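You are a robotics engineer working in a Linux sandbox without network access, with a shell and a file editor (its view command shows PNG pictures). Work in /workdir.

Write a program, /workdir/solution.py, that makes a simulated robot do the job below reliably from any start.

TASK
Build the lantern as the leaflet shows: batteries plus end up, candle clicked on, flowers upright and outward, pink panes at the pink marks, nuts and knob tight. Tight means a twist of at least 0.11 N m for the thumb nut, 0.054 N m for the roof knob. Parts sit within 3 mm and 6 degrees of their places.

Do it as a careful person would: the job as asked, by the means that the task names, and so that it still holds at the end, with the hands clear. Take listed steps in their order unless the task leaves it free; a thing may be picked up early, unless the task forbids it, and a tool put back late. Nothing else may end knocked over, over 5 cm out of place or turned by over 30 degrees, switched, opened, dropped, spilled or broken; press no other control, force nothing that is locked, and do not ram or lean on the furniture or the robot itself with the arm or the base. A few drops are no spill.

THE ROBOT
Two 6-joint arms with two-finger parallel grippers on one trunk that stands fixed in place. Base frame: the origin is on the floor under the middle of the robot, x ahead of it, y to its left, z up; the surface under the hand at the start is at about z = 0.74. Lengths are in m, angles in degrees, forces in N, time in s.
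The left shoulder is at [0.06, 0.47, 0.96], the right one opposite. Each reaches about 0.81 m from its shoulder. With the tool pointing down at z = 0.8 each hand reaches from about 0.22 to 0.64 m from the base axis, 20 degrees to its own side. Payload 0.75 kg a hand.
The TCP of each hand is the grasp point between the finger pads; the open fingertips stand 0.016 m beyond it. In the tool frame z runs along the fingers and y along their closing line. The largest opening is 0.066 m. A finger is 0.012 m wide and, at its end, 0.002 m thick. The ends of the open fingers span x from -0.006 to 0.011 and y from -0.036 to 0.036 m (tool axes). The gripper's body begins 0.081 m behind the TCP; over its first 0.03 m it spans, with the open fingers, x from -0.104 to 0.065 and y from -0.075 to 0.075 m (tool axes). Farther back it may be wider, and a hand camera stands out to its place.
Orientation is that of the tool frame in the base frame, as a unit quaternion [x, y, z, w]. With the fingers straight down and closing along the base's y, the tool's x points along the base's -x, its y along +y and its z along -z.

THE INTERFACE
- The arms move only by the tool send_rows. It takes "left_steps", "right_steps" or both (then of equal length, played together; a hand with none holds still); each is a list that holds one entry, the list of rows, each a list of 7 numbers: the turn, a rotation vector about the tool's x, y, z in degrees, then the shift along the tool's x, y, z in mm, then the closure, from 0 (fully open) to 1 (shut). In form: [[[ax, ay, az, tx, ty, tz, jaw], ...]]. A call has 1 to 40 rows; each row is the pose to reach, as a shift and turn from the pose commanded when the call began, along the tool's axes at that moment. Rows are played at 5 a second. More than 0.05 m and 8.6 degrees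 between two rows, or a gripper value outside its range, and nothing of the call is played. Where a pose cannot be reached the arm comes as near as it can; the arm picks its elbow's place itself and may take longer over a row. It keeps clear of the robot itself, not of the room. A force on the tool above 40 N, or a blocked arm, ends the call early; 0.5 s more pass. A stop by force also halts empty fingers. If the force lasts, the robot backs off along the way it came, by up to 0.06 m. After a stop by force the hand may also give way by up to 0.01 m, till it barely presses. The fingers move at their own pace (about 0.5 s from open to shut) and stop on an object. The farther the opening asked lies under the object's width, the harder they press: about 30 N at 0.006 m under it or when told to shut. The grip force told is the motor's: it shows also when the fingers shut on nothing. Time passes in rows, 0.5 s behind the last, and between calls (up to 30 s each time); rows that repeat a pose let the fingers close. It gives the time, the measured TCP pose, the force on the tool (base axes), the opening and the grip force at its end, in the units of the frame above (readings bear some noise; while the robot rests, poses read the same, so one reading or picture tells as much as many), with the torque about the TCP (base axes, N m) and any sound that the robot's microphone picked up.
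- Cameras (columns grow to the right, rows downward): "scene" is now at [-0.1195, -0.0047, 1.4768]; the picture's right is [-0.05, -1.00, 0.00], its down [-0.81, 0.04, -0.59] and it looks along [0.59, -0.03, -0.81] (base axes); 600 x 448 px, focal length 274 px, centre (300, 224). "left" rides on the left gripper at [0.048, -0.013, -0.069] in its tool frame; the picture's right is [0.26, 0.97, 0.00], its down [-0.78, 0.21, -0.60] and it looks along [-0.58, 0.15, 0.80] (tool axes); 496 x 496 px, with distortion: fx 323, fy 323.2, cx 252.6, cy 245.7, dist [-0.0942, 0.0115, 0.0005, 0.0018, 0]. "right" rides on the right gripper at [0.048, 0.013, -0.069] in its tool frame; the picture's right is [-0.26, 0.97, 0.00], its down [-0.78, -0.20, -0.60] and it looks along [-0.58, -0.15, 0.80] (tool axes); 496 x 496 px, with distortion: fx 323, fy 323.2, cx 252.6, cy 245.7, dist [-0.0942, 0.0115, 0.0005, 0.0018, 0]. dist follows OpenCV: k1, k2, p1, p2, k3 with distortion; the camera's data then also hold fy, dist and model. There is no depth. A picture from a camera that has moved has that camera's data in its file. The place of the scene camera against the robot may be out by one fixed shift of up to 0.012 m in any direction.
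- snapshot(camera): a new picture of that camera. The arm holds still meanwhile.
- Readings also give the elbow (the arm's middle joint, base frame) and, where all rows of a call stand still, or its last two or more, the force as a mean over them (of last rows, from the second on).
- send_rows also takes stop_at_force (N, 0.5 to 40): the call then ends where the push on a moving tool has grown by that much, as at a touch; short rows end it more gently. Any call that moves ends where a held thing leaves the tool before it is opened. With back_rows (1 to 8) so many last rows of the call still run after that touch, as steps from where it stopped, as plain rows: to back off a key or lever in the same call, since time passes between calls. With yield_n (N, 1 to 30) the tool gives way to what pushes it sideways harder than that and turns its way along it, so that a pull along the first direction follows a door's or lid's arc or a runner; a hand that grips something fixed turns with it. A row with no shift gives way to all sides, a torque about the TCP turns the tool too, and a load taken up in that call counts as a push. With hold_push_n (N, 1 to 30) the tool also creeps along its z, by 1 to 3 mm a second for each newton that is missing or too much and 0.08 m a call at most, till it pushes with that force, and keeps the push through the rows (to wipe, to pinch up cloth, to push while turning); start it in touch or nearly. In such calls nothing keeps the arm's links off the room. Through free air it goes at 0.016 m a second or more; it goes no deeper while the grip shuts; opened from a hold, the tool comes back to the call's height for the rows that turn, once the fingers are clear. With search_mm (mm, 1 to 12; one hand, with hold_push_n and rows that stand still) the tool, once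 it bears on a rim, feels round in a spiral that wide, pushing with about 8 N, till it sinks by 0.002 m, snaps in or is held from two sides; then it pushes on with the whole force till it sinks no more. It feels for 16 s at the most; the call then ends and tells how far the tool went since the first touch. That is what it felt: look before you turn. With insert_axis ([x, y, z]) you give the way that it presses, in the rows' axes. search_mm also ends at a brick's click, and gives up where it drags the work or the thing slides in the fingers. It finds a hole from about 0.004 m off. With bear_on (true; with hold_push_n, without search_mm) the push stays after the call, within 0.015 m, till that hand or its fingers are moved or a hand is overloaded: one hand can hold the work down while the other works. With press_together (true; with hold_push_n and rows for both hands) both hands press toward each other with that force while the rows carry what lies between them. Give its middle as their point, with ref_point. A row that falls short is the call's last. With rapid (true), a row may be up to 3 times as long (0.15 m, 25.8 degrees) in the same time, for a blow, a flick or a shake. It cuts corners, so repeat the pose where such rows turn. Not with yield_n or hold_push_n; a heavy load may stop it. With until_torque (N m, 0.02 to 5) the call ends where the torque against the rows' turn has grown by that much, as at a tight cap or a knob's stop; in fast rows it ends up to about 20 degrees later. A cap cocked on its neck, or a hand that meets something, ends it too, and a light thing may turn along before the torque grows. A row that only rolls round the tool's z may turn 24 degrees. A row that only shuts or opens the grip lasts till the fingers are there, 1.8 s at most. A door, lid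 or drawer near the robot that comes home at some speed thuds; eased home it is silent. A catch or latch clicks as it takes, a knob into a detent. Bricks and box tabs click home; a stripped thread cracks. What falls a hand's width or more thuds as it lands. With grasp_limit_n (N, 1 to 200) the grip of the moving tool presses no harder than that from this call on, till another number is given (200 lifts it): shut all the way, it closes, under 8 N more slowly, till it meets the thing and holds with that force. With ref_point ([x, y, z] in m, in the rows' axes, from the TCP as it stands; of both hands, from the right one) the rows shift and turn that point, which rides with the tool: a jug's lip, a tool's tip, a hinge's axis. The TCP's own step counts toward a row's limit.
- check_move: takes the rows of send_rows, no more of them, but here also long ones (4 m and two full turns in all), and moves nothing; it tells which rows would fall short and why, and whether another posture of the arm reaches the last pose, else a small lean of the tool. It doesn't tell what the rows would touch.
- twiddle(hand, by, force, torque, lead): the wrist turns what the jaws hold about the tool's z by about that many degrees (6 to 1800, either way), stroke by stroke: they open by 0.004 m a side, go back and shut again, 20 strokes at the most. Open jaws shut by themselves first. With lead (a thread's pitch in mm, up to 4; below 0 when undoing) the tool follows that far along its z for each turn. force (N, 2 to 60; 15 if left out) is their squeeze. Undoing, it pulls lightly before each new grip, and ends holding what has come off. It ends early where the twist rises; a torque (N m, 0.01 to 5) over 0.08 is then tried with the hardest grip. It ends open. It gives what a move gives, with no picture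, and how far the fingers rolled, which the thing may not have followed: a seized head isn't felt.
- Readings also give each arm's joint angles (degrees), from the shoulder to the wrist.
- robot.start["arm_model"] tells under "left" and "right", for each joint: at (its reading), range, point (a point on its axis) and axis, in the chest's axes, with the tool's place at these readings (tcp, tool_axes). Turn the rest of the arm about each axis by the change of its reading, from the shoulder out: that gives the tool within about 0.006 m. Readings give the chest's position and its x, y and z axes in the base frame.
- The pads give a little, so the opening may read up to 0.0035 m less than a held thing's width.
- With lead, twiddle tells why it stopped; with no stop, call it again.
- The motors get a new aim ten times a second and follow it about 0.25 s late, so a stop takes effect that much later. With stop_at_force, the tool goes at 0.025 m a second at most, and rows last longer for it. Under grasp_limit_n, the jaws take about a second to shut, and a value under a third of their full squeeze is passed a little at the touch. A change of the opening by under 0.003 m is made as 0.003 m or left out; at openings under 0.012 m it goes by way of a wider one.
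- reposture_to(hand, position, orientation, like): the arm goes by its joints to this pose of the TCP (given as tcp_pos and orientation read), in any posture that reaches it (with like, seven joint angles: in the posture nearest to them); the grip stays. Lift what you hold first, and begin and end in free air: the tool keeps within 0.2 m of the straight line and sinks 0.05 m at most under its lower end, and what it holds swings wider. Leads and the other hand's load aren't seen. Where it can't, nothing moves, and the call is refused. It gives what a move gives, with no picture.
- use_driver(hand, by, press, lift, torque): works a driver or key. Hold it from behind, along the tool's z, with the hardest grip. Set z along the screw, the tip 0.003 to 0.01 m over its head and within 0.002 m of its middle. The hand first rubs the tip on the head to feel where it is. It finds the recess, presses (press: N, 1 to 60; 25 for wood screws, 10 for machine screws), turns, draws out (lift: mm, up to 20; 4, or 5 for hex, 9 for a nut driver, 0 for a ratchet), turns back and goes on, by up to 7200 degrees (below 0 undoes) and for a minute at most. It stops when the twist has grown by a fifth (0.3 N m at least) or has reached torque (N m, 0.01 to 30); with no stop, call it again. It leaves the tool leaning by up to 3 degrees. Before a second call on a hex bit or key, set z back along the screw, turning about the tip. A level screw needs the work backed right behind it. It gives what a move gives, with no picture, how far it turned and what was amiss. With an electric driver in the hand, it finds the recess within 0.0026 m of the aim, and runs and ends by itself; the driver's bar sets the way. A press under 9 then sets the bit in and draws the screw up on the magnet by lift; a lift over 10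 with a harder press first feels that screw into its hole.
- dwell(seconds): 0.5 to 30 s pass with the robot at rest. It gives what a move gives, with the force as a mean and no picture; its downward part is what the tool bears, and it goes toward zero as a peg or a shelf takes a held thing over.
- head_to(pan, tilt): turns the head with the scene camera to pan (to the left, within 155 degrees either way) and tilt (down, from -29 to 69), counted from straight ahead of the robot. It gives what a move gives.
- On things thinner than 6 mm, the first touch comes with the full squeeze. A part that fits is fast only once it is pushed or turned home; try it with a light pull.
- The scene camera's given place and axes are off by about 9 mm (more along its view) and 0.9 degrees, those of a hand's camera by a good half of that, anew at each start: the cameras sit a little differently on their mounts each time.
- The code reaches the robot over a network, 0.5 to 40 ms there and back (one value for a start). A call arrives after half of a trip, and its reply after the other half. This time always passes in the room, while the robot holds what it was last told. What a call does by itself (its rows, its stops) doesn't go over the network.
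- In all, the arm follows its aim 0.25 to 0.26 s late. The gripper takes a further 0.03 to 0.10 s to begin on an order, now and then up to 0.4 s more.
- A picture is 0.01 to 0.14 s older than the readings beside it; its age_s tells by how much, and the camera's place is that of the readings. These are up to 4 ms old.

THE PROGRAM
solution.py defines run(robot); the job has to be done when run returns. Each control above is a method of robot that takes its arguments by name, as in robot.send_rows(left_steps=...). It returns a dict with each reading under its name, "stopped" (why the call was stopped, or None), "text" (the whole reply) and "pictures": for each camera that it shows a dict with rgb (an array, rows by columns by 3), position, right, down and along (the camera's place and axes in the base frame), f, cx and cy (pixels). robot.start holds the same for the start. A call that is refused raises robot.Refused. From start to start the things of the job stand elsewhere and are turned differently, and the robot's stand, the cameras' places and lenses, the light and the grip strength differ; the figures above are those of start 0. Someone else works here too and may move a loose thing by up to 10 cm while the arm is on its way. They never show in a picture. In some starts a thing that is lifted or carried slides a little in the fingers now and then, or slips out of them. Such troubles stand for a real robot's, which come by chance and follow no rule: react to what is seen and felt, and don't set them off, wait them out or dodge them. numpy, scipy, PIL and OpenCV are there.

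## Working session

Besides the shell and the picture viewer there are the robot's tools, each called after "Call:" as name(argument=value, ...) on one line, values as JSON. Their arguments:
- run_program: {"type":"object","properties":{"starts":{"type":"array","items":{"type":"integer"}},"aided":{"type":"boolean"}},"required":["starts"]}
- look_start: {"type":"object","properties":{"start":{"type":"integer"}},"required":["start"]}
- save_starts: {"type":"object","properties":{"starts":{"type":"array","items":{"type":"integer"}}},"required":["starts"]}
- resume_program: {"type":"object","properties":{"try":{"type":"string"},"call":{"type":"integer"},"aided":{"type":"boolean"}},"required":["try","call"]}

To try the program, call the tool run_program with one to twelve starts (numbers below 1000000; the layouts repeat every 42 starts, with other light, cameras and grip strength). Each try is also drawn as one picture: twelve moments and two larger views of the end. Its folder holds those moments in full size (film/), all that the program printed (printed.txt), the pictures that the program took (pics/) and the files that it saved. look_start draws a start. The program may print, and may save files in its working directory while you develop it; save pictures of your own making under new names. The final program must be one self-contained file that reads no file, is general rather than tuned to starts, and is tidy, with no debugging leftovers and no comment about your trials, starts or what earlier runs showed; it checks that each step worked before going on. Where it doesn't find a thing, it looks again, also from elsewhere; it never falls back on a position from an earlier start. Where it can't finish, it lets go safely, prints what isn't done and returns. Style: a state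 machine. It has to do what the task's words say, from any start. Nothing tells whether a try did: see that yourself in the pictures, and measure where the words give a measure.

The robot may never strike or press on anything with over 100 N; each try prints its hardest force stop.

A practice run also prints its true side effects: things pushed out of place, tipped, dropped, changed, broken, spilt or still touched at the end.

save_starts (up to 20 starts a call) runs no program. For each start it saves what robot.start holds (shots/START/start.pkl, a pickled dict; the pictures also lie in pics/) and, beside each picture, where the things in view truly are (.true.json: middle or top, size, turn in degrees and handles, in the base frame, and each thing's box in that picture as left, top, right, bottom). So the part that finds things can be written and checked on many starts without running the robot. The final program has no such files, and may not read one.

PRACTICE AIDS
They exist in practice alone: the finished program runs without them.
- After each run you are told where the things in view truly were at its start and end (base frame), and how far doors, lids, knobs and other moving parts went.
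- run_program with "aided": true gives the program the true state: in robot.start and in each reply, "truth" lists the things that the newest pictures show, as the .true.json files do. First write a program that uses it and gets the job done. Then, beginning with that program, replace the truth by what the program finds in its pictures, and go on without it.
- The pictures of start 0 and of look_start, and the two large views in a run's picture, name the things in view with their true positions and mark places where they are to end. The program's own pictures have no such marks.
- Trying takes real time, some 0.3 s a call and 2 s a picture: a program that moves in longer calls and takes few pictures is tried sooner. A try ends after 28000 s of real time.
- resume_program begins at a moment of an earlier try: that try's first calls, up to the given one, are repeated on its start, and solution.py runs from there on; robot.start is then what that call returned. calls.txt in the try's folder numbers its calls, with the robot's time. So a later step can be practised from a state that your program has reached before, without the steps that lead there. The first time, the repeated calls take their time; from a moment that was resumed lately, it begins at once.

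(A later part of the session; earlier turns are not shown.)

```bash
cd /workdir/src; cat s55_cell.py s57_eyes.py
```

```text
from s50_arm import *


# ---------------------------------------------------------------- the work cell: room to move, and looking

class Cell:
    """Both arms and all that is known to be around them."""

    def __init__(self, robot):
        self.robot, self.kit = robot, np.eye(4)
        self.arms = [Arm(robot, hand) for hand in HANDS]
        self.arms[0].partner, self.arms[1].partner = self.arms[::-1]
        self.racks, self.ground = (racks_shape(), np.eye(4)), (ground_shape(), np.eye(4))
        self.fixed, self.unknown = [self.racks, self.ground], []
        self.base = Part(BASE, np.eye(4))
        self.parts = [self.base] + racked_parts()
        self.parts += [Part(kind, None) for kind in (HOLDER, BATTERY, BATTERY, CANDLE, NUT, NUT, NUT, NUT, ROOF, KNOB)]
        self.random = np.random.default_rng(0)

    def lay_out(self, kit, leaflet):
        """Takes the kit's pose in the robot's frame, which also places the robot's own stand."""
        self.kit = kit
        for arm in self.arms:
            arm.cal = Calibration(arm.hand, kit)
        surroundings = Shape()
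        surroundings.solid(apply(inverse(kit), cuboid((-200, 175), (-700, 700), (700, 845))), 40)
        surroundings.solid(cuboid((-900, 500), (WALL - 300, WALL), (-200, 900)), 1e4)
        self.fixed += [(surroundings, np.eye(4))] + leaflet

    def expect_anything(self, anything):
        """While parts are being looked for, the hands keep over all that could stand on the table."""
        shape = Shape()
        shape.solid(cuboid((-300, 220), (-540, 500), (TABLE, 90)), 1e3)
        self.unknown = [(shape, np.eye(4))] * anything

    def loose(self, *kinds):
        return [part for part in self.parts if part.kind in kinds and not part.built]

    def lost(self):
        return [part for part in self.parts if part.pose is None]

    def snapshot(self, camera):
        return Picture(self.robot.snapshot(camera=camera)["pictures"][camera])

    def holder(self, part):
        return next((arm for arm in self.arms if arm.held is part), None)

    def things(self, without=()):
        """All that stands still."""
        held = [arm.held for arm in self.arms]
        return self.fixed + [(p.shape, p.pose) for p in self.parts if p.pose is not None and p not in held and p not in without]

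    def burden(self, arm, without=()):
        """A forearm, its gripper and what that holds, as things."""
        load = [(arm.held.shape, arm.tool @ arm.grip)] if arm.held and arm.held not in without else []
        return [(FOREARM_SHAPE, arm.cal.forearm(arm.q)), (arm.shape, arm.tool)] + load

    def room(self, arm, q, enough=25.0, reserved=()):
        """The clearance of the arm, with what it holds, in each of the postures."""
        other = arm.partner
        things, T = self.things() + self.burden(other) + self.unknown + list(reserved), arm.cal.tool(q)
        gap = np.minimum(clearance(arm.shape, T, things, enough), clearance(FOREARM_SHAPE, arm.cal.forearm(q), things, enough))
        if arm.held:
            gap = np.minimum(gap, clearance(arm.held.shape, T @ arm.grip, things, enough))
        return np.minimum(gap, self.elbow_room(arm, q, other.q))

    def apart(self, arm, q):
        """The clearance between the arm in each of the postures and the other arm."""
        things = self.burden(arm.partner)
        return np.minimum.reduce([clearance(arm.shape, arm.cal.tool(q), things, 60.0), self.elbow_room(arm, q, arm.partner.q) + 15,
                                  clearance(FOREARM_SHAPE, arm.cal.forearm(q), things, 60.0)])

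    def elbow_room(self, arm, q, other_q):
        """The clearance between the two arms' links."""
        blend = np.array([[np.interp(t, range(4), row) for row in np.eye(4)] for t in np.r_[0.5, 0.75, np.linspace(1, 3, 9)]])
        mine, theirs = (blend @ a.cal.skeleton(np.atleast_2d(joints)) for a, joints in ((arm, q), (arm.partner, other_q)))
        return length(mine[:, :, None] - theirs[:, None]).min((1, 2)) - 85

    def route(self, arm, goal, margin=20.0):
        """The corners of a joint path to the goal that keeps clear of everything, or None."""
        start = arm.aim
        ends = self.room(arm, np.array([start, goal]), margin)
        if ends[1] < 0.5:
            return None

        def clear(corners):
            path = subdivide([start, *corners], 10.0)
            T = arm.cal.tool(path)
            need = np.minimum.reduce([ends[0] - 1 + 0.2 * travel(T, T[0]), ends[1] - 1 + 0.2 * travel(T, T[-1]), 0 * T[:, 0, 0] + margin])
            return all((self.room(arm, path[k::3], margin) >= need[k::3]).all() for k in range(min(3, len(path))))

        def escapes(q):
            T = arm.cal.tool(q)
            moves = [h * UP - d * T[:3, 2] for h, d in ((40, 0), (0, 50), (90, 0), (60, 50), (140, 40))]
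            firsts = [[]] + [[v] for v in arm.cal.joints(shifted(T, np.array(moves))) if joint_room(v) > -5 * DEG]
            return firsts + [way + [(way or [q])[-1] - (0, a * DEG, 0, 0, 0, 0)] for way in firsts[:3] for a in (10, 22, 40)]

        options = [a + b[::-1] + [goal] for a in escapes(start) for b in escapes(goal)]
        options.sort(key=lambda c: np.abs(np.diff([start, *c], axis=0) * (2, 2, 1.5, 0.6, 0.6, 0.4)).max(1).sum() + 0.1 * len(c))
        for _ in range(60):
            via = (start + goal) / 2 + self.random.normal((0, -20, 0, 0, 0, 0), (15, 15, 20, 30, 25, 40)) * DEG
            ways = escapes(start), escapes(goal)
            first, last = (way[self.random.integers(len(way))] for way in ways)
            options.append(first + [np.clip(via, JOINT_LOW, JOINT_HIGH)] + last[::-1] + [goal])
        free = itertools.islice((corners for corners in options if clear(corners)), 4)
        return next((corners for corners in free if arm.reaches(subdivide([start, *corners], 25.0))), None)

    def try_going(self, arm, goal, margin=20.0):
        """Moves an arm to a posture round all that is in the way, if there is such a way."""
        if arm.astray and self.room(arm, arm.q[None])[0] > 15:
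            arm.repose(arm.q)
        corners = self.route(arm, goal, margin)
        stopped = corners and arm.sweep(corners, 28.0 if arm.held else 40.0)
        if stopped:
            raise Trouble(f"the {arm.hand} arm was stopped: {stopped}")
        return bool(corners)

    def go(self, arm, goal):
        """Moves an arm to a posture; the other one makes way if it must and can."""
        other = arm.partner
        if not other.held and not self.parked(other):
            if self.apart(arm, goal)[0] > 40 and self.try_going(arm, goal):
                return
            self.park(other)
        if not self.try_going(arm, goal) and not self.try_going(arm, goal, 9.0):
            raise Trouble(f"no free way for the {arm.hand} arm")

    def rest_posture(self, arm):
        return np.array([-8 if arm.hand == "left" else 8, -28, 105, 0, 75, 0]) * DEG

    def parked(self, arm):
        return np.abs(arm.aim - self.rest_posture(arm)).max() < 3 * DEG

    def park(self, arm):
        if not self.parked(arm) and not any(self.try_going(arm, self.rest_posture(arm), margin) for margin in (20.0, 6.0)):
            raise Trouble(f"the {arm.hand} arm cannot withdraw")

from s55_cell import *


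# ---------------------------------------------------------------- looking with the hands' cameras

class Eyes:
    """Takes pictures, and by them keeps both arms' calibration and the base's place up to date (a Kalman filter)."""

    def __init__(self, cell):
        self.cell = cell
        self.cov = np.diag(np.r_[Calibration.DOUBT, Calibration.DOUBT, 3, 3, 1.5 * DEG] ** 2)
        self.looks = dict.fromkeys(HANDS, 0)
        self.mats = dict.fromkeys(HANDS, np.array([125.0, 135, 145]))

    def columns(self, arm):
        return slice(0, 18) if arm.hand == "left" else slice(18, 36)

    def disturb(self, shift=2.0):
        """The base lies loose on the mat, and may have been moved."""
        self.cov[36:, 36:] += np.diag([shift, shift, 0.5 * shift * DEG]) ** 2

    def update(self, H, S, found, info):
        """Takes in a fit whose prior S came from the unknowns by H; without info only the estimate moves."""
        gain = self.cov @ H.T @ np.linalg.inv(S)
        x = gain @ found
        if info is not None:
            self.cov = self.cov - gain @ (S - np.linalg.inv(np.linalg.inv(S) + info)) @ gain.T
            self.cov = (self.cov + self.cov.T) / 2
        for arm in self.cell.arms:
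            arm.cal.adjust(x[self.columns(arm)])
        centre = self.cell.base.pose[:3, 3]
        move = pose(centre + np.r_[x[36:38], 0], rot_z(x[38])) @ pose(-centre)
        for part in self.cell.parts:
            if part.built:
                part.pose = move @ part.pose

    def see_fingers(self, arm, picture):
        """The fingers' edges tell where the camera sits on the tool."""
        H = np.zeros((6, 39))
        H[:, self.columns(arm)][:, 12:] = -lever(-arm.cal.mount[:3, 3])
        S = H @ self.cov @ H.T + spread(0.3, 0.02)
        match = Fit([(picture, arm.cal.mount, [])], [(finger_edges(arm.gap), np.eye(4))]).solve(np.eye(4), S)
        if match.share > 0.55:
            self.update(H, S, offset(match.pose, np.eye(4)), match.info)

    def match_group(self, arm, picture, group, on_base, cov, noise):
        """Fits a group of things in the camera's frame; returns the match, and H and S for an update."""
        cell, C = self.cell, arm.cal.camera(arm.q)
        back = inverse(C)
        H = np.zeros((6, 39))
        H[:, self.columns(arm)] = -arm.cal.slopes(arm.q)
        if on_base:
            H[:, 36:] = lever(C[:3, 3] - cell.base.pose[:3, 3])[:, [0, 1, 5]]
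        H = turned(back[:3, :3]) @ H
        S = H @ cov @ H.T + spread(0.35 * noise, 0.09 * noise)
        others = [t for t in cell.things() if t is not cell.ground and all(t[1] is not T for _, T in group)]
        others += [t for a in cell.arms for t in cell.burden(a)]
        fit = Fit([(picture, np.eye(4), [(s, back @ T) for s, T in others])], [(s, back @ T) for s, T in group])
        return fit.solve(np.eye(4), S, 12 if np.trace(S[:3, :3]) > 100 else 3), H, S

    def see_landmark(self, arm, picture, landmark, doubt=0.0, least=0.42):
        """Fits "base", "racks" or the whole "kit", with a doubt added to that of the unknowns.

        Returns the share of edges found, or None if too few are in sight; from a share of least on, the fit is taken in.
        """
        cell, cov = self.cell, self.cov + doubt
        for rough in (True, False):
            group = {"racks": [cell.racks], "base": [(p.shape, p.pose) for p in cell.parts if p.built and p.kind in (BASE, FRAME)],
                     "kit": [cell.racks] + [(p.shape, p.pose) for p in cell.parts if p.pose is not None and not cell.holder(p)]}[landmark]
            match, H, S = self.match_group(arm, picture, group, landmark == "base", cov, 5.0 if landmark == "kit" else 1.0)
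            if match.count < (60 if np.trace(S[:3, :3]) < 100 else 200):
                return None
            if match.share < least:
                return match.share
            found, seen = offset(match.pose, np.eye(4)), match.pose @ inverse(arm.cal.camera(arm.q)) @ group[0][1]
            rough = rough and length(found[3:]) > DEG
            self.cov = cov
            self.update(H, S, found, None if rough else match.info)
            if not rough:
                picture.camera = (cell.base.pose if landmark == "base" else group[0][1]) @ inverse(seen)
                return match.share

    def look(self, arm, picture=None):
        """Takes a picture with an arm's camera and finds where it was taken from."""
        cell = self.cell
        picture = picture or cell.snapshot(arm.hand)
        if not arm.held and self.looks[arm.hand] < 5:
            self.see_fingers(arm, picture)
        columns = np.arange(39)[self.columns(arm)]
        self.cov[columns[6:12], columns[6:12]] += (0.008 * DEG) ** 2
        picture.camera = arm.cal.camera(arm.q)
        picture.hands = [t for a in cell.arms for t in cell.burden(a, cell.parts)]
        shares = picture.shares
        if self.looks[arm.hand] < 3:
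            shares["kit"] = self.see_landmark(arm, picture, "kit")
        if self.looks[arm.hand] or (shares["kit"] or 0) > 0.42:
            shares.update((landmark, self.see_landmark(arm, picture, landmark)) for landmark in ("racks", "base"))
        for shift in (8.0, 40.0):
            if (shares.get("base") or 1) < 0.42:
                doubt = np.diag(np.r_[np.zeros(36), shift, shift, 0.25 * shift * DEG] ** 2)
                share = self.see_landmark(arm, picture, "base", doubt, 0.55) or 0
                shares["base"] = share if share > 0.55 else shares["base"]
        self.looks[arm.hand] += (shares.get("base") or 0) > 0.5
        picture.mat = self.see_mat(arm, picture)
        return picture

    def see_mat(self, arm, picture):
        """The colour of the bare mat, in this picture if it shows enough of it."""
        x, y = combinations(np.arange(MAT[0] + 15, MAT[1] - 10, 20), np.arange(MAT[2] + 15, MAT[3] - 10, 20))
        points = np.c_[x, y, 0 * x + 1]
        points = points[picture.shows(points, self.cell.things() + [t for arm in self.cell.arms for t in self.cell.burden(arm)], -0.5)]
        if len(points) > 40:
            self.mats[arm.hand] = np.median(picture.colours(points), axis=0)
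        return self.mats[arm.hand]

    def viewpoints(self, arm, target, points, distances, elevation, avoid, seen_through, reserved):
        """Free postures from which the camera, aimed at the target, sees most points, not along the lines to avoid."""
        cell = self.cell
        heading, dip, roll, distance = combinations(np.arange(0, 360, 20) * DEG, np.arange(10, 90, 12) * DEG,
                                                    np.arange(0, 360, 30) * DEG, distances)
        R = aimed(heading, np.pi / 2 - dip, roll)
        sight = R[..., 2]
        cameras = pose(target - distance[:, None] * sight, R @ rot_x(-14 * DEG))
        q = arm.cal.joints(cameras @ inverse(arm.cal.mount))
        cost = 2.5 * np.abs(dip - elevation * DEG) + 0.25 * np.abs(q - arm.aim).sum(1) + 0.002 * distance
        for line in avoid:
            cost += 3 * np.abs(sight @ unit(line)) ** 2
        order = np.flatnonzero(joint_room(q) > 3 * DEG)
        order = order[np.argsort(cost[order])]
        things, found = cell.things(seen_through) + cell.burden(arm.partner, seen_through), []
        for batch in np.array_split(order, len(order) // 40 + 1):
            if not len(batch) or len(found) > 100 or (len(found) > 5 and cost[batch[0]] > min(found)[0]):
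                break
            for k in batch[cell.room(arm, q[batch], 22.0, reserved) >= 22]:
                eye, Q = cameras[k, :3, 3], apply(inverse(cameras[k]), points)
                hidden = np.abs(Q[:, :2]).max(1) > 0.75 * Q[:, 2]
                for shape, T in things + [(arm.shape, arm.cal.tool(q[k])), (FOREARM_SHAPE, arm.cal.forearm(q[k]))]:
                    hidden |= shape.hides(apply(inverse(T), eye), apply(inverse(T), points - 2 * sight[k]))
                found.append((cost[k] + 8 * hidden.mean(), k))
        return [q[k] for _, k in sorted(found)]

    def watch(self, arm, target, points, elevation=30, avoid=(), seen_through=(), distances=(160, 210, 270), reserved=()):
        """Takes a picture of the points from a good place, or returns None."""
        arm.open_to(WIDEST)
        postures = self.viewpoints(arm, np.asarray(target, float), np.asarray(points, float), distances, elevation, avoid, seen_through, reserved)
        for q in postures[:2] + postures[2:20:4]:
            if self.cell.try_going(arm, q):
                return self.look(arm)
        return None

    def base_marks(self):
        return apply(self.cell.base.pose, np.vstack([square(0, 0, DECK + 1, 150, 150), ring(0, 0, DECK + 1, 70, 4)]))

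    def measure(self, part, pictures, prior, cov, keep=3):
        """Fits a part's pose to pictures."""
        others = [thing for thing in self.cell.things([part]) if thing is not self.cell.ground]
        slack = 0.3, 1 / length(np.ptp(part.shape.skin, axis=0))
        return Fit([(p, p.camera, others + p.hands) for p in pictures], [(part.shape, np.eye(4))], slack).solve(prior, cov, keep)
```

```bash
cd /workdir/src; cat s58_find.py
```

```text
from s57_eyes import *


# ---------------------------------------------------------------- finding loose parts

CELL = 4.0
LOOK_ALIKES = (ROOF,), (FRAME,), (CANDLE,), (POST,), (HOLDER,), (PANES[0],), (PANES[1],), (NUT, KNOB), (BATTERY,)


def clear_of(points, things):
    """Which of the points lie in none of the things."""
    free = np.ones(len(points), bool)
    for shape, T in things:
        local = apply(inverse(T), points)
        for planes, _, middle, radius in shape.solids:
            k = np.flatnonzero(length(local - middle) < radius)
            free[k] &= (local[k] @ planes[:, :3].T + planes[:, 3]).max(1) > 0
    return free


def find_kit(picture):
    """The kit's pose in the robot's frame, and whether the scene picture bears it out; the picture gets its pose in the kit's frame."""
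    group = [(racks_shape(), np.eye(4)), (BASE.shape, np.eye(4))] + [(part.shape, part.pose) for part in racked_parts()]
    fit = Fit([(picture, picture.told, [])], group)
    match = max((fit.solve(pose((x, y, MAT_HEIGHT)), spread((25, 25, 6), (0.7, 0.7, 1.5))) for x in (440, 520) for y in (-90, -10, 70)),
                key=lambda match: match.share)
    picture.camera = inverse(match.pose) @ picture.told
    return pose(np.r_[match.pose[:2, 3], MAT_HEIGHT], rot_z(rot_log(match.pose[:3, :3])[2])), match.share > 0.4


def find_leaflet(picture):
    """The leaflet as things to keep clear of: where the picture shows it, or else wherever it could stand."""
    shape = leaflet_shape()
    fit = Fit([(picture, picture.camera, [])], [(shape, np.eye(4))])
    match = max((fit.solve(pose((195, y, 0), rot_z(yaw * DEG)), spread((25, 35, 0.5), (0.1, 0.5, 5)), 6)
                 for y in (-50, 10, 70) for yaw in (-10, 10)), key=lambda match: match.share)
    note("leaflet", match.share, show(offset(match.pose, np.eye(4))))
    return [(shape, match.pose)] if match.share > 0.5 else [(shape, pose((165, y, 0))) for y in (-80, 80)]


class Sighting:
    """A guess at what lies somewhere and how, with the share of its edges and of its colours that the pictures bear out."""

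    def __init__(self, kind, prior, cov, cost):
        self.kind, self.prior, self.cov, self.cost = kind, prior, cov, cost
        self.pose, self.edges, self.colour, self.views, self.merit = prior, 0.0, 0.0, 0, -1.0

    def take(self, match, colour):
        self.pose, self.edges, self.colour, self.views = match.pose, match.share, colour, int((match.shares > 0.35).sum())
        self.merit = match.merit + 0.4 * colour - self.cost

    @property
    def likely(self):
        return self.edges > 0.42 and self.colour > 0.4 and self.edges + 0.4 * self.colour > 0.7


class Finder:
    """Finds loose parts: colours say where to look, and edges say what lies there and how."""

    def __init__(self, cell, eyes):
        self.cell, self.eyes = cell, eyes
        x, y = np.meshgrid(np.arange(-252, 210, CELL), np.arange(-500, 490, CELL), indexing="ij")
        self.grid, self.grid_size = np.c_[x.ravel(), y.ravel(), 0 * x.ravel()], x.shape

    def floor(self, points):
        """The height of what is under the points: table, mat, racks or the base's deck."""
        cell, z = self.cell, np.full(len(points), TABLE)
        for solids, T in ((cell.ground[0].solids + cell.racks[0].solids, np.eye(4)), (BASE.shape.solids[:1], cell.base.pose)):
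            local = apply(inverse(T), points)[:, :2]
            for _, skin, _, _ in solids:
                over = ((local > skin.min(0)[:2]) & (local < skin.max(0)[:2])).all(1)
                z[over] = np.maximum(z[over], skin[:, 2].max())
        return z

    def blur(self, values, sigma):
        return cv2.GaussianBlur(np.float32(values).reshape(self.grid_size), (0, 0), sigma / CELL).ravel()

    def spots(self, kind, pictures):
        """Places where the pictures show a part's colours and nothing known accounts for them, the best first."""
        size = min(np.ptp(kind.shape.skin, axis=0).min() / 2, 14.0)
        points = self.grid + (self.floor(self.grid) + max(size, 5.0))[:, None] * UP
        votes = np.array([np.max([likeness(rgb, p.mat, colour) * (1, 0.6)[n] for n, colour in enumerate(kind.colours) if colour != "amber"], 0)
                          * p.inside(apply(inverse(p.camera), points)) for p in pictures for rgb in [p.colours(points)]])
        k = np.flatnonzero(votes.max(0) > 0.35)
        things = self.cell.things()
        seen = np.array([p.shows(points[k], things, -2.5) for p in pictures])
        score = np.zeros(len(points))
        score[k] = (votes[:, k] * seen).sum(0) / (seen.sum(0) + 0.6)
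        score = self.blur(score ** 2, 0.55 * size + 1)
        found = []
        while score.max() > 0.04 and len(found) < 12:
            found.append((score.max(), points[score.argmax()]))
            score[length(points - found[-1][1]) < 0.7 * kind.radius + 8] = 0
        return found

    def guesses(self, kind, point):
        """The ways a part may rest near a point: flat, leaning on the mat's edge, or in its stand."""
        reach = 4.5 + 0.2 * kind.radius
        edges = [(np.pi, point[0] - MAT[0]), (0, MAT[1] - point[0]), (-np.pi / 2, point[1] - MAT[2]), (np.pi / 2, MAT[3] - point[1])]
        leaning = [(heading, lean * DEG) for heading, inside in edges if -kind.radius - 5 < inside < 8
                   for lean in ((7, 20, 33) if kind.radius > 20 else (20, 35, 50, 65))]
        for n, rest in enumerate(kind.rests):
            period = 360 // kind.turns if abs(rest[2, 2]) > 0.99 else 360
            yaws = np.arange(0, period, 30) * DEG if period > 30 else [0.0]
            for yaw, (heading, lean) in itertools.product(yaws, [(0, 0)] + leaning * (n == 0)):
                R = rot_z(heading) @ rot_y(lean) @ rot_z(yaw - heading) @ rest
                skin = (kind.shape.skin - kind.middle) @ R.T + point * (1, 1, 0)
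                highest = (self.floor(skin) - skin[:, 2]).max()
                J, tilt = lever(-R @ kind.middle), 6 if lean else 0.8
                cov = J @ spread((reach, reach, 2.5 if lean else 0.6), (tilt, tilt, 10 if len(yaws) > 1 else 0.1)) @ J.T
                for z in {round(highest, 1), round(highest if lean else self.floor(point[None])[0] - skin[:, 2].min(), 1)}:
                    yield Sighting(kind, pose(np.r_[point[:2], z] - R @ kind.middle, R), cov, 0.03 * (lean > 0) + 0.02 * (n > 0))
        for part in racked_parts():
            if part.kind is kind and length((part.middle - point)[:2]) < 50:
                yield Sighting(kind, part.pose, spread((1.5, 4, 0.5), (0.5, 2, 1)), -0.02)

    def painted(self, kind, T, views):
        """The share of a part's visible surface that has its colour; small areas of another colour count more."""
        right, whole = np.zeros((2, len(kind.colours)))
        for picture, camera, others in views:
            eye = apply(inverse(T), camera[:3, 3])
            for colour, middles, areas in kind.shape.patches:
                sight, n = unit(eye - middles), kind.colours.index(colour)
                weight = np.sum(areas * sight, 1) * (np.sum(unit(areas) * sight, 1) > 0.25) * ~kind.shape.hides(eye, middles + 0.5 * sight)
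                points = apply(T, middles[weight > 0])
                weight = weight[weight > 0] * picture.shows(points, others)
                right[n] += weight @ likeness(picture.colours(points), picture.mat, colour)
                whole[n] += weight.sum()
        return (right / np.maximum(whole, 1)) @ whole ** 0.3 / max((whole ** 0.3).sum(), 1)

    def views(self, point, radius, pictures, without):
        """The pieces of the three pictures that show a place best, with the things that may stand in the way."""
        around = point + cuboid(*[(-1, 0, 1)] * 3) * (radius + 12)
        core = point + cuboid((-1, 0, 1), (-1, 0, 1), (0, 1)) * 0.4 * radius
        things = [thing for thing in self.cell.things(without) if thing is not self.cell.ground]
        merits = [p.shows(core, things).mean() ** 2 / length(p.camera[:3, 3] - point) for p in pictures]
        views = []
        for k in np.argsort(merits)[::-1][:3]:
            if merits[k] > 3e-4:
                piece, eye = pictures[k].cut(around), pictures[k].camera[:3, 3]
                near = [(shape, T) for shape, T in things + piece.hands
                        if shape.hides(apply(inverse(T), eye), apply(inverse(T), around), -0.5 * radius - 5).any()]
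                piece.hands = []
                views.append((piece, piece.camera, near))
        return views

    def identify(self, kinds, point, pictures, without=(), hints=()):
        """The best sighting of one of the kinds near a point, or None if no picture shows the place."""
        views, sightings = self.views(point, max(kind.radius for kind in kinds), pictures, without), []
        for kind in kinds if views else ():
            fit = Fit(views, [(kind.shape, np.eye(4))], (0.7, 0.01))
            guesses = [hint for hint in hints if hint.kind is kind] + list(self.guesses(kind, point))
            for guess in guesses:
                match = fit.rough(guess.prior, guess.cov, 1, 600)
                guess.take(match, self.painted(kind, match.pose, views) if match.share > 0.25 else 0.0)
            for guess in sorted(guesses, key=lambda guess: -guess.merit)[:4]:
                match = fit.finish(guess.pose, guess.prior, guess.cov)
                guess.take(match, self.painted(kind, match.pose, views))
                sightings.append(guess)
        note("  seen", point.round(), [(s.kind.name[-4:], int(100 * s.edges), int(100 * s.colour), s.views, int(angle_between(s.pose[:3, 2], UP) / DEG)) for s in sorted(sightings, key=lambda s: -s.merit)[:4]])
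        return max(sightings, key=lambda sighting: sighting.merit, default=None)

    def detect(self, pictures, fresh):
        """Gives a pose to each lost part that two pictures show; returns places in the fresh ones that need a closer look."""
        cell, unsure = self.cell, []
        for group in LOOK_ALIKES:
            lost = [part for part in cell.lost() if part.kind in group]
            for score, point in self.spots(group[0], pictures)[:len(lost) + 7] if lost else ():
                things = cell.things()
                if lost and any(p.shows(point[None] + 2 * UP, things, 0.0)[0] for p in fresh):
                    best = self.identify(group, point, pictures)
                    part = best and best.likely and next((part for part in lost if part.kind is best.kind), None)
                    if part and best.views > 1:
                        part.pose = best.pose
                        lost.remove(part)
                    elif part or (best and best.colour > 0.65 and score > 0.12):
                        unsure.append((score + bool(part), point, group))
        return [point for _, point, group in sorted(unsure, key=lambda entry: -entry[0]) if any(part.kind in group for part in cell.lost())]

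    def watch(self, target, points, elevation, avoid, **options):
        """A picture by the arm on the target's side or else by the other one, or None."""
        cell = self.cell
        for arm in cell.arms[::1 if target[1] + cell.kit[1, 3] > 0 else -1]:
            cell.park(arm.partner)
            picture = self.eyes.watch(arm, target, points, elevation, avoid, **options)
            if picture:
                return picture.cut()
        return None

    def close_looks(self, target, points, elevations, seen_through=()):
        """Pictures of some points from nearby, each from another side."""
        pictures = []
        for elevation in elevations:
            picture = self.watch(target, points, elevation, [target - p.camera[:3, 3] for p in pictures], seen_through=seen_through)
            pictures += [picture] * bool(picture)
        return pictures

    def search(self, wanted, near=None, pictures=()):
        """Looks over the table, first round the point near, until the wanted parts are all found or nothing is left unseen."""
        cell, pictures, examined, done = self.cell, list(pictures), [], 0
        points = self.grid + (self.floor(self.grid) + 6)[:, None] * UP
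        need = (clear_of(points, cell.things()) & (np.abs(points[:, 1]) < 450) & (points[:, 0] < 180)).astype(float)
        if near is not None:
            need *= 1 + 30 * np.exp(-(length((points - near)[:, :2]) / 120) ** 2)
        counted = 0
        for n in range(26):
            for picture in pictures[counted:]:
                need[picture.shows(points, cell.things())] *= 0.25
            counted, target = len(pictures), points[self.blur(need, 55).argmax()]
            weight = need * (length(points - target) < 150)
            marks = points[cell.random.choice(len(points), 50, p=weight / weight.sum())]
            picture = self.watch(target, marks, (78, 58)[n % 2], [], distances=(270, 320))
            pictures += [picture] * bool(picture)
            need[length(points - target) < 50] *= 0.5
            if n % 2 and (near is not None or n > 4) and len(pictures) > done:
                unsure, done = self.detect(pictures, pictures[done:]), len(pictures)
                for point in [point for point in unsure if all(length(point - old) > 15 for old in examined)][:2]:
                    examined.append(point)
                    pictures += self.close_looks(point, point + ring(0, 0, 2, 14, 8), (60, 45))
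                if len(pictures) > done:
                    self.detect(pictures, pictures[done:])
                    done = len(pictures)
                if all(part.pose is not None for part in wanted):
                    break
        note("  searched", n + 1, len(pictures), [part.kind.name for part in cell.lost()])

    def inspect(self, part):
        """Looks at a loose part from two sides and finds its pose anew; if it is not there, it counts as lost."""
        kind, point = part.kind, part.middle
        group = next(group for group in LOOK_ALIKES if kind in group)
        marks = apply(part.pose, kind.shape.skin[::len(kind.shape.skin) // 24 + 1])
        pictures = self.close_looks(point, marks[marks[:, 2] > point[2] - 0.5 * kind.radius], (55, 40), [part])
        J = lever(part.pose[:3, 3] - point)
        best = self.identify(group, point, pictures, [part], [Sighting(kind, part.pose, J @ spread(2, 4) @ J.T, 0.04)])
        part.pose = None
        if best and best.likely and self.cell.loose(best.kind):
            (part if best.kind is kind else self.cell.loose(best.kind)[0]).pose = best.pose
        return pictures

    def check_seat(self, part, seat, over):
        """The pose of a part that should be at most over above its seat, or None if it is not to be seen there."""
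        cell, kind = self.cell, part.kind
        part.pose = prior = shifted(seat, over * UP)
        pictures = [self.eyes.look(arm) for arm in cell.arms if not cell.parked(arm)]
        marks = apply(prior, kind.shape.skin[::len(kind.shape.skin) // 40 + 1])
        marks = marks[marks[:, 2] >= np.percentile(marks[:, 2], 65)]
        for closer in (False, True):
            if closer:
                pictures = self.close_looks(marks.mean(0), np.vstack([marks, self.eyes.base_marks()]), (40, 25), [part])
            matches = [self.eyes.measure(part, pictures, shifted(prior, h * UP), spread((1, 1, 3), 2), 5)
                       for h in ((0, 9, 18) if closer else (0,))] if pictures else []
            match = max(matches, key=lambda match: match.merit, default=None)
            note("  seat", match and (match.shares, show(offset(match.pose, prior))))
            if match and (match.share > 0.35 if closer else (match.shares > 0.45).sum() > 1 and length(offset(match.pose, prior)[:3]) < 1.8):
                return match.pose
        return None
```

```bash
cd /workdir/src; cat s60_plan.py
```

```text
from s58_find import *


# ---------------------------------------------------------------- choosing grips

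NEVER = 1e3
HOVER = 12.0


class Stance:
    """How an arm holds a part at one place: the poses, and the way in and out for the open hand."""

    def __init__(self, arm, part_pose, tool, width, opening, way, cost):
        self.arm, self.part_pose, self.tool, self.width = arm, part_pose, tool, width
        self.opening, self.way, self.cost = opening, way, cost


class Stroke:
    """A grip on a round part and the angles about the upright between which the arm can swing it, clockwise."""

    def __init__(self, arm, grip, width, first, angle, cost):
        self.arm, self.grip, self.width, self.first, self.angle, self.cost = arm, grip, width, first, angle, cost

    def tools(self, centre, start=0.0, end=1.0, sink=0.0):
        """The tool's poses, about 7.5 degrees apart, along a share of the stroke."""
        share = np.linspace(0, 1, int(abs(end - start) * self.angle / (7.4 * DEG)) + 2)
        angles = self.first - (start + (end - start) * share) * self.angle
        return pose(centre - sink * share[:, None] * UP, rot_z(angles)) @ self.grip

    def postures(self, *way):
        return self.arm.cal.joints(self.tools(*way))


def reach_cost(q):
    room = joint_room(q)
    return np.where(room > 0, 5 * np.exp(-np.maximum(room, 0) / (3 * DEG)) + np.exp(-np.maximum(room, 0) / (12 * DEG)), NEVER)


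def gap_cost(gap, least):
    return np.where(gap > least, 3 * np.exp(-np.maximum(gap - least, 0) / 4), NEVER)


class Planner:
    """Finds a chain of grips that brings a part to its place, by hand-overs or set-downs if need be."""

    def __init__(self, cell):
        self.cell = cell

    def stances(self, arm, part, places, tools, widths, rise, play, reserved=()):
        """For each grip the best stance with the part at one of the places, or None.

        The hand must be able to rise by rise with the part, and to come and go opened by play.
        """
        things, itself = self.cell.things([part]) + list(reserved), [(part.shape, np.eye(4))]
        best = [None] * len(tools)
        for width in np.unique(widths):
            g, v = combinations(np.flatnonzero(widths == width), range(len(places)))
            T = places[v] @ tools[g]
            heights = np.linspace(0, rise, int(rise / 30) + 2)
            cost = np.max([reach_cost(arm.cal.joints(shifted(T, h * UP))) for h in (0, rise)], 0)
            g, v, T, cost = (a[cost < NEVER] for a in (g, v, T, cost))
            opening = min(WIDEST, width + play)
            hand, gap = gripper_shape(arm.hand, opening), np.full(len(T), 14.0)
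            gap = np.minimum(gap, clearance(FOREARM_SHAPE, arm.cal.forearm(arm.cal.joints(T)), things, 22.0) - 8) if len(T) else gap
            for shape, h in [(hand, 0)] + [(gripper_shape(arm.hand, width), h) for h in heights[1:]]:
                k = np.flatnonzero(gap > 0)
                if len(k):
                    gap[k] = np.minimum(gap[k], clearance(shape, shifted(T[k], h * UP), things, 14.0) + (h > 0))
            g, v, T, cost, gap = (a[gap > 0] for a in (g, v, T, cost, gap))
            if not len(T):
                continue
            upward = unit(UP - T[:, 2, 1:2] * T[:, :3, 1])
            for way in (-T[:, :3, 2], unit(upward - T[:, :3, 2]), upward):
                free = gap
                for d in (12, 25, 45):
                    free = np.minimum(free, clearance(hand, shifted(T, d * way), things, 14.0) + 0.05 * d)
                free = np.where(clearance(hand, inverse(places[v]) @ shifted(T, 45 * way), itself, 8.0) < 2, -1, free)
                total = np.maximum(cost, reach_cost(arm.cal.joints(shifted(T, 45 * way)))) + gap_cost(free, 0.5)
                for k in np.flatnonzero(total < NEVER):
                    if best[g[k]] is None or total[k] < best[g[k]].cost - 0.05:
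                        best[g[k]] = Stance(arm, places[v[k]], T[k], width, opening, way[k], total[k])
        return best

    def ranked(self, part, places, rise, play):
        """(arm, number of the grip, stance) for all grips that serve at one of the places, best first."""
        kind, found = part.kind, []
        for arm in self.cell.arms:
            for g, stance in enumerate(self.stances(arm, part, places, kind.tools, kind.widths, rise, play)):
                if stance:
                    stance.cost += kind.costs[g] / 2
                    found.append((arm, g, stance))
        return sorted(found, key=lambda entry: entry[2].cost)

    def effort(self, part):
        """The cost of the easiest grip on a part where it lies."""
        return min([stance.cost for _, _, stance in self.ranked(part, part.kind.variants(part.pose), 30, 14)[:1]] + [30])

    def meeting(self, part, giver, held, width, taker, g):
        """Where and how the taker can get grip g on a part that the giver holds by the tool pose held."""
        kind = part.kind
        wanted = kind.variants(np.eye(4)) @ kind.tools[g]
        opening = min(WIDEST, kind.widths[g] + 16)
        mine, theirs = gripper_shape(giver.hand, min(WIDEST, width + 12)), gripper_shape(taker.hand, opening)
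        gap = np.min([clearance(theirs, wanted @ pose((0, 0, -d)), [(mine, held)], 12.0) for d in (0, 20)], 0)
        best = None, NEVER
        for k in np.argsort(-gap, kind="stable")[:6]:
            if gap[k] < 3:
                break
            heading, pitch, roll, x, y = combinations(np.arange(-100, 101, 20) * DEG, np.arange(10, 111, 20) * DEG,
                                                      np.arange(0, 360, 30) * DEG, (400, 470), (-120, 0, 120))
            toward = -1 if giver.hand == "left" else 1
            T = inverse(self.cell.kit) @ pose(np.c_[x, y, 1060 + 0 * x], aimed(toward * 70 * DEG + heading, pitch, roll))
            place = T @ inverse(held)
            q_giver, q_taker = giver.cal.joints(T), taker.cal.joints(place @ wanted[k])
            cost = (gap_cost(gap[k], 3) + reach_cost(q_giver) + reach_cost(q_taker) + 0.5 * (1 - place[:, 2, 2])
                    + reach_cost(taker.cal.joints(place @ wanted[k] @ pose((0, 0, -50))))
                    + reach_cost(giver.cal.joints(T @ pose((0, 0, -50)))))
            for n in np.argsort(cost)[:8]:
                if cost[n] < best[1] and self.cell.elbow_room(giver, q_giver[n], q_taker[n])[0] > 15:
                    things = self.cell.things([part])
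                    if min(clearance(shape, at, things)[0] for shape, at in
                           ((mine, T[n]), (theirs, place[n] @ wanted[k]), (part.shape, place[n]))) > 22:
                        tool = place[n] @ wanted[k]
                        best = (q_giver[n], Stance(taker, place[n], tool, kind.widths[g], opening, -tool[:3, 2], cost[n])), cost[n]
        return best

    def free_spots(self, part):
        """Poses in which the part can stand on the mat with the most room around it."""
        x, y = combinations(np.arange(MAT[0] + 30, MAT[1] - 20, 15), np.arange(MAT[2] + 40, MAT[3] - 30, 15))
        spots = pose(np.c_[x, y, 0 * x])
        things = [thing for thing in self.cell.things([part]) if thing is not self.cell.ground]
        merit = clearance(part.shape, spots, things, 45.0) - 0.04 * np.abs(y + self.cell.kit[1, 3])
        chosen = []
        while len(chosen) < 5 and merit.max() > -5:
            chosen.append(spots[merit.argmax()])
            merit[length(spots[:, :3, 3] - chosen[-1][:3, 3]) < 60] = -9
        return chosen

    def put_away(self, arm):
        """A stance that rests the held part in its stand or on a free place, upright if the grip allows."""
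        part = arm.held
        things = [(p.shape, p.pose) for p in self.cell.parts if p is not part and p.pose is not None]
        stands = [p.pose for p in racked_parts() if p.kind is part.kind and clearance(part.shape, p.pose, things)[0] > 5]
        lying = [spot @ pose((0, 0, -(part.shape.skin @ R[2]).min()), rot_z(yaw) @ R) for R in part.kind.rests
                 for spot in self.free_spots(part)[:3] for yaw in np.arange(8) * np.pi / 4]
        for T in stands + lying:
            stance = self.stances(arm, part, part.kind.variants(T), inverse(arm.grip)[None], np.array([arm.width]), 30, 10)[0]
            if stance:
                return stance
        raise Trouble(f"found no place to put the {part.kind.name} down")

    def strokes(self, arm, part, centre):
        """For each grip from above, the widest turn that the arm can give a round part at centre; best first."""
        kind, n, step, found = part.kind, 48, 7.5 * DEG, []
        things = self.cell.things([part])
        for tool, width in zip(kind.tools, kind.widths):
            pitch = angle_between(tool[:3, 2], -UP)
            T = pose(centre, rot_z(np.arange(n) * step)) @ tool
            q = arm.cal.joints(T)
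            room = np.minimum(joint_room(q), joint_room(arm.cal.joints(shifted(T, 14 * UP))))
            k = np.flatnonzero(room > 3 * DEG)
            if pitch > 65 * DEG or not len(k):
                continue
            free = np.zeros(n, bool)
            free[k] = np.minimum(clearance(gripper_shape(arm.hand, width + 11), T[k], things, 5.0) + 8,
                                 clearance(FOREARM_SHAPE, arm.cal.forearm(q[k]), things, 12.0)) > 9
            joined = free & np.roll(free, -1) & (np.abs(q - np.roll(q, -1, 0)).max(1) < 20 * DEG)
            runs = [next((m for m in range(20) if not joined[(first + m) % n]), 20) for first in range(n)]
            first = max(range(n), key=lambda i: (runs[i], room[np.arange(i, i + runs[i] + 1) % n].min()))
            if runs[first] > 4:
                found.append(Stroke(arm, tool, width, (first + runs[first]) * step, runs[first] * step, 20 / runs[first] + 0.5 * pitch))
        return sorted(found, key=lambda stroke: stroke.cost)

    def first_step(self, part, goal, lift):
        """The next move of the cheapest chain for a part: (name of the state, what it needs)."""
        kind = part.kind
        ends = self.ranked(part, goal.places, goal.rise, goal.play)
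        holder = self.cell.holder(part)
        if holder:
            held = inverse(holder.grip)
            direct = self.stances(holder, part, goal.places, held[None], np.array([holder.width]), goal.rise, goal.play)[0]
            begins = [(holder, held, holder.width, 0.0, direct, None)]
        else:
            direct = {(arm, g): stance for arm, g, stance in ends}
            begins = [(arm, kind.tools[g], kind.widths[g], stance.cost, direct.get((arm, g)), stance)
                      for arm, g, stance in self.ranked(part, kind.variants(part.pose), lift, 14)]
        best = min([(cost + end.cost, ("place", end), pick) for _, _, _, cost, end, pick in begins if end],
                   key=lambda chain: chain[0], default=(NEVER, None, None))
        for extra, step in ((4, self.by_hand_over), (5, self.by_set_down), (9, self.by_two_hand_overs)):
            if best[0] > extra + 1 and begins and ends and not (holder and direct):
                chains = [(cost + extra, *rest) for cost, *rest in step(part, begins, ends, best[0] - extra)]
                best = min([best] + chains, key=lambda chain: chain[0])
        if best[1] is None:
            raise Trouble(f"found no way to bring the {kind.name} to its place")
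        self.chain = best
        return best[1] if holder else ("pick", best[2])

    def by_hand_over(self, part, begins, ends, bound):
        pairs = [(begin[3] + end[2].cost, begin, end) for begin in begins for end in ends if begin[0] is not end[0]]
        pairs.sort(key=lambda pair: pair[0] - 0.02 * min(60, length(apply(pair[1][1], PAD) - apply(part.kind.tools[pair[2][1]], PAD)))
                   - angle_between(pair[1][1][:3, 2], part.kind.tools[pair[2][1]][:3, 2]) / 2)
        found = 0
        for cost, (giver, held, width, _, _, pick), (taker, g, _) in pairs[:300]:
            if cost < bound and found < 6:
                meeting, more = self.meeting(part, giver, held, width, taker, g)
                if meeting:
                    found += 1
                    yield cost + more, ("hand_over", meeting), pick

    def by_two_hand_overs(self, part, begins, ends, bound):
        kind = part.kind
        for giver, held, width, cost, _, pick in begins[:3]:
            taker = giver.partner
            for g in np.argsort(kind.tools[:, :3, 2] @ held[:3, 2] - 0.01 * length(kind.tools[:, :3, 3] - held[:3, 3]))[:40:4]:
                meeting, more = self.meeting(part, giver, held, width, taker, g)
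                if meeting:
                    onward = self.by_hand_over(part, [(taker, kind.tools[g], kind.widths[g], cost + more, None, None)], ends, bound)
                    for total, _, _ in itertools.islice(onward, 1):
                        yield total, ("hand_over", meeting), pick
                        return

    def by_set_down(self, part, begins, ends, bound):
        kind = part.kind
        if kind in (POST, BATTERY, FRAME, *PANES):
            return
        for spot in self.free_spots(part):
            places, onward, there = kind.variants(spot), NEVER, []
            for arm in self.cell.arms:
                grips = [(g, end) for owner, g, end in ends if owner is arm][:12]
                mine = [begin for begin in begins if begin[0] is arm][:12]
                if grips:
                    index = [g for g, _ in grips]
                    again = self.stances(arm, part, places, kind.tools[index], kind.widths[index], 30, 14)
                    onward = min([onward] + [stance.cost + end.cost for stance, (_, end) in zip(again, grips) if stance])
                if mine:
                    there += zip(mine, self.stances(arm, part, places, *(np.array([begin[n] for begin in mine]) for n in (1, 2)), 30, 10))
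            for begin, stance in there:
                if stance and onward < bound:
                    yield begin[3] + stance.cost + onward, ("set_down", stance), begin[5]


class Goal:
    """Where a part belongs, against a part built in before it.

    It meets the mouth of its seat depth above that pose, and is let go drop above it with the fingers opened by play.
    """

    def __init__(self, kind, parent, relative, depth, drop=0.0, play=8.0, hover=HOVER):
        self.kind, self.parent, self.relative = kind, parent, relative
        self.depth, self.drop, self.play, self.rise = depth, drop, play, depth - drop + hover

    @property
    def pose(self):
        T = self.parent.pose @ self.relative
        return pose(T[:3, 3], turn_onto(T[:3, 2], UP) @ T[:3, :3])

    @property
    def places(self):
        return self.kind.variants(shifted(self.pose, self.drop * UP))
```

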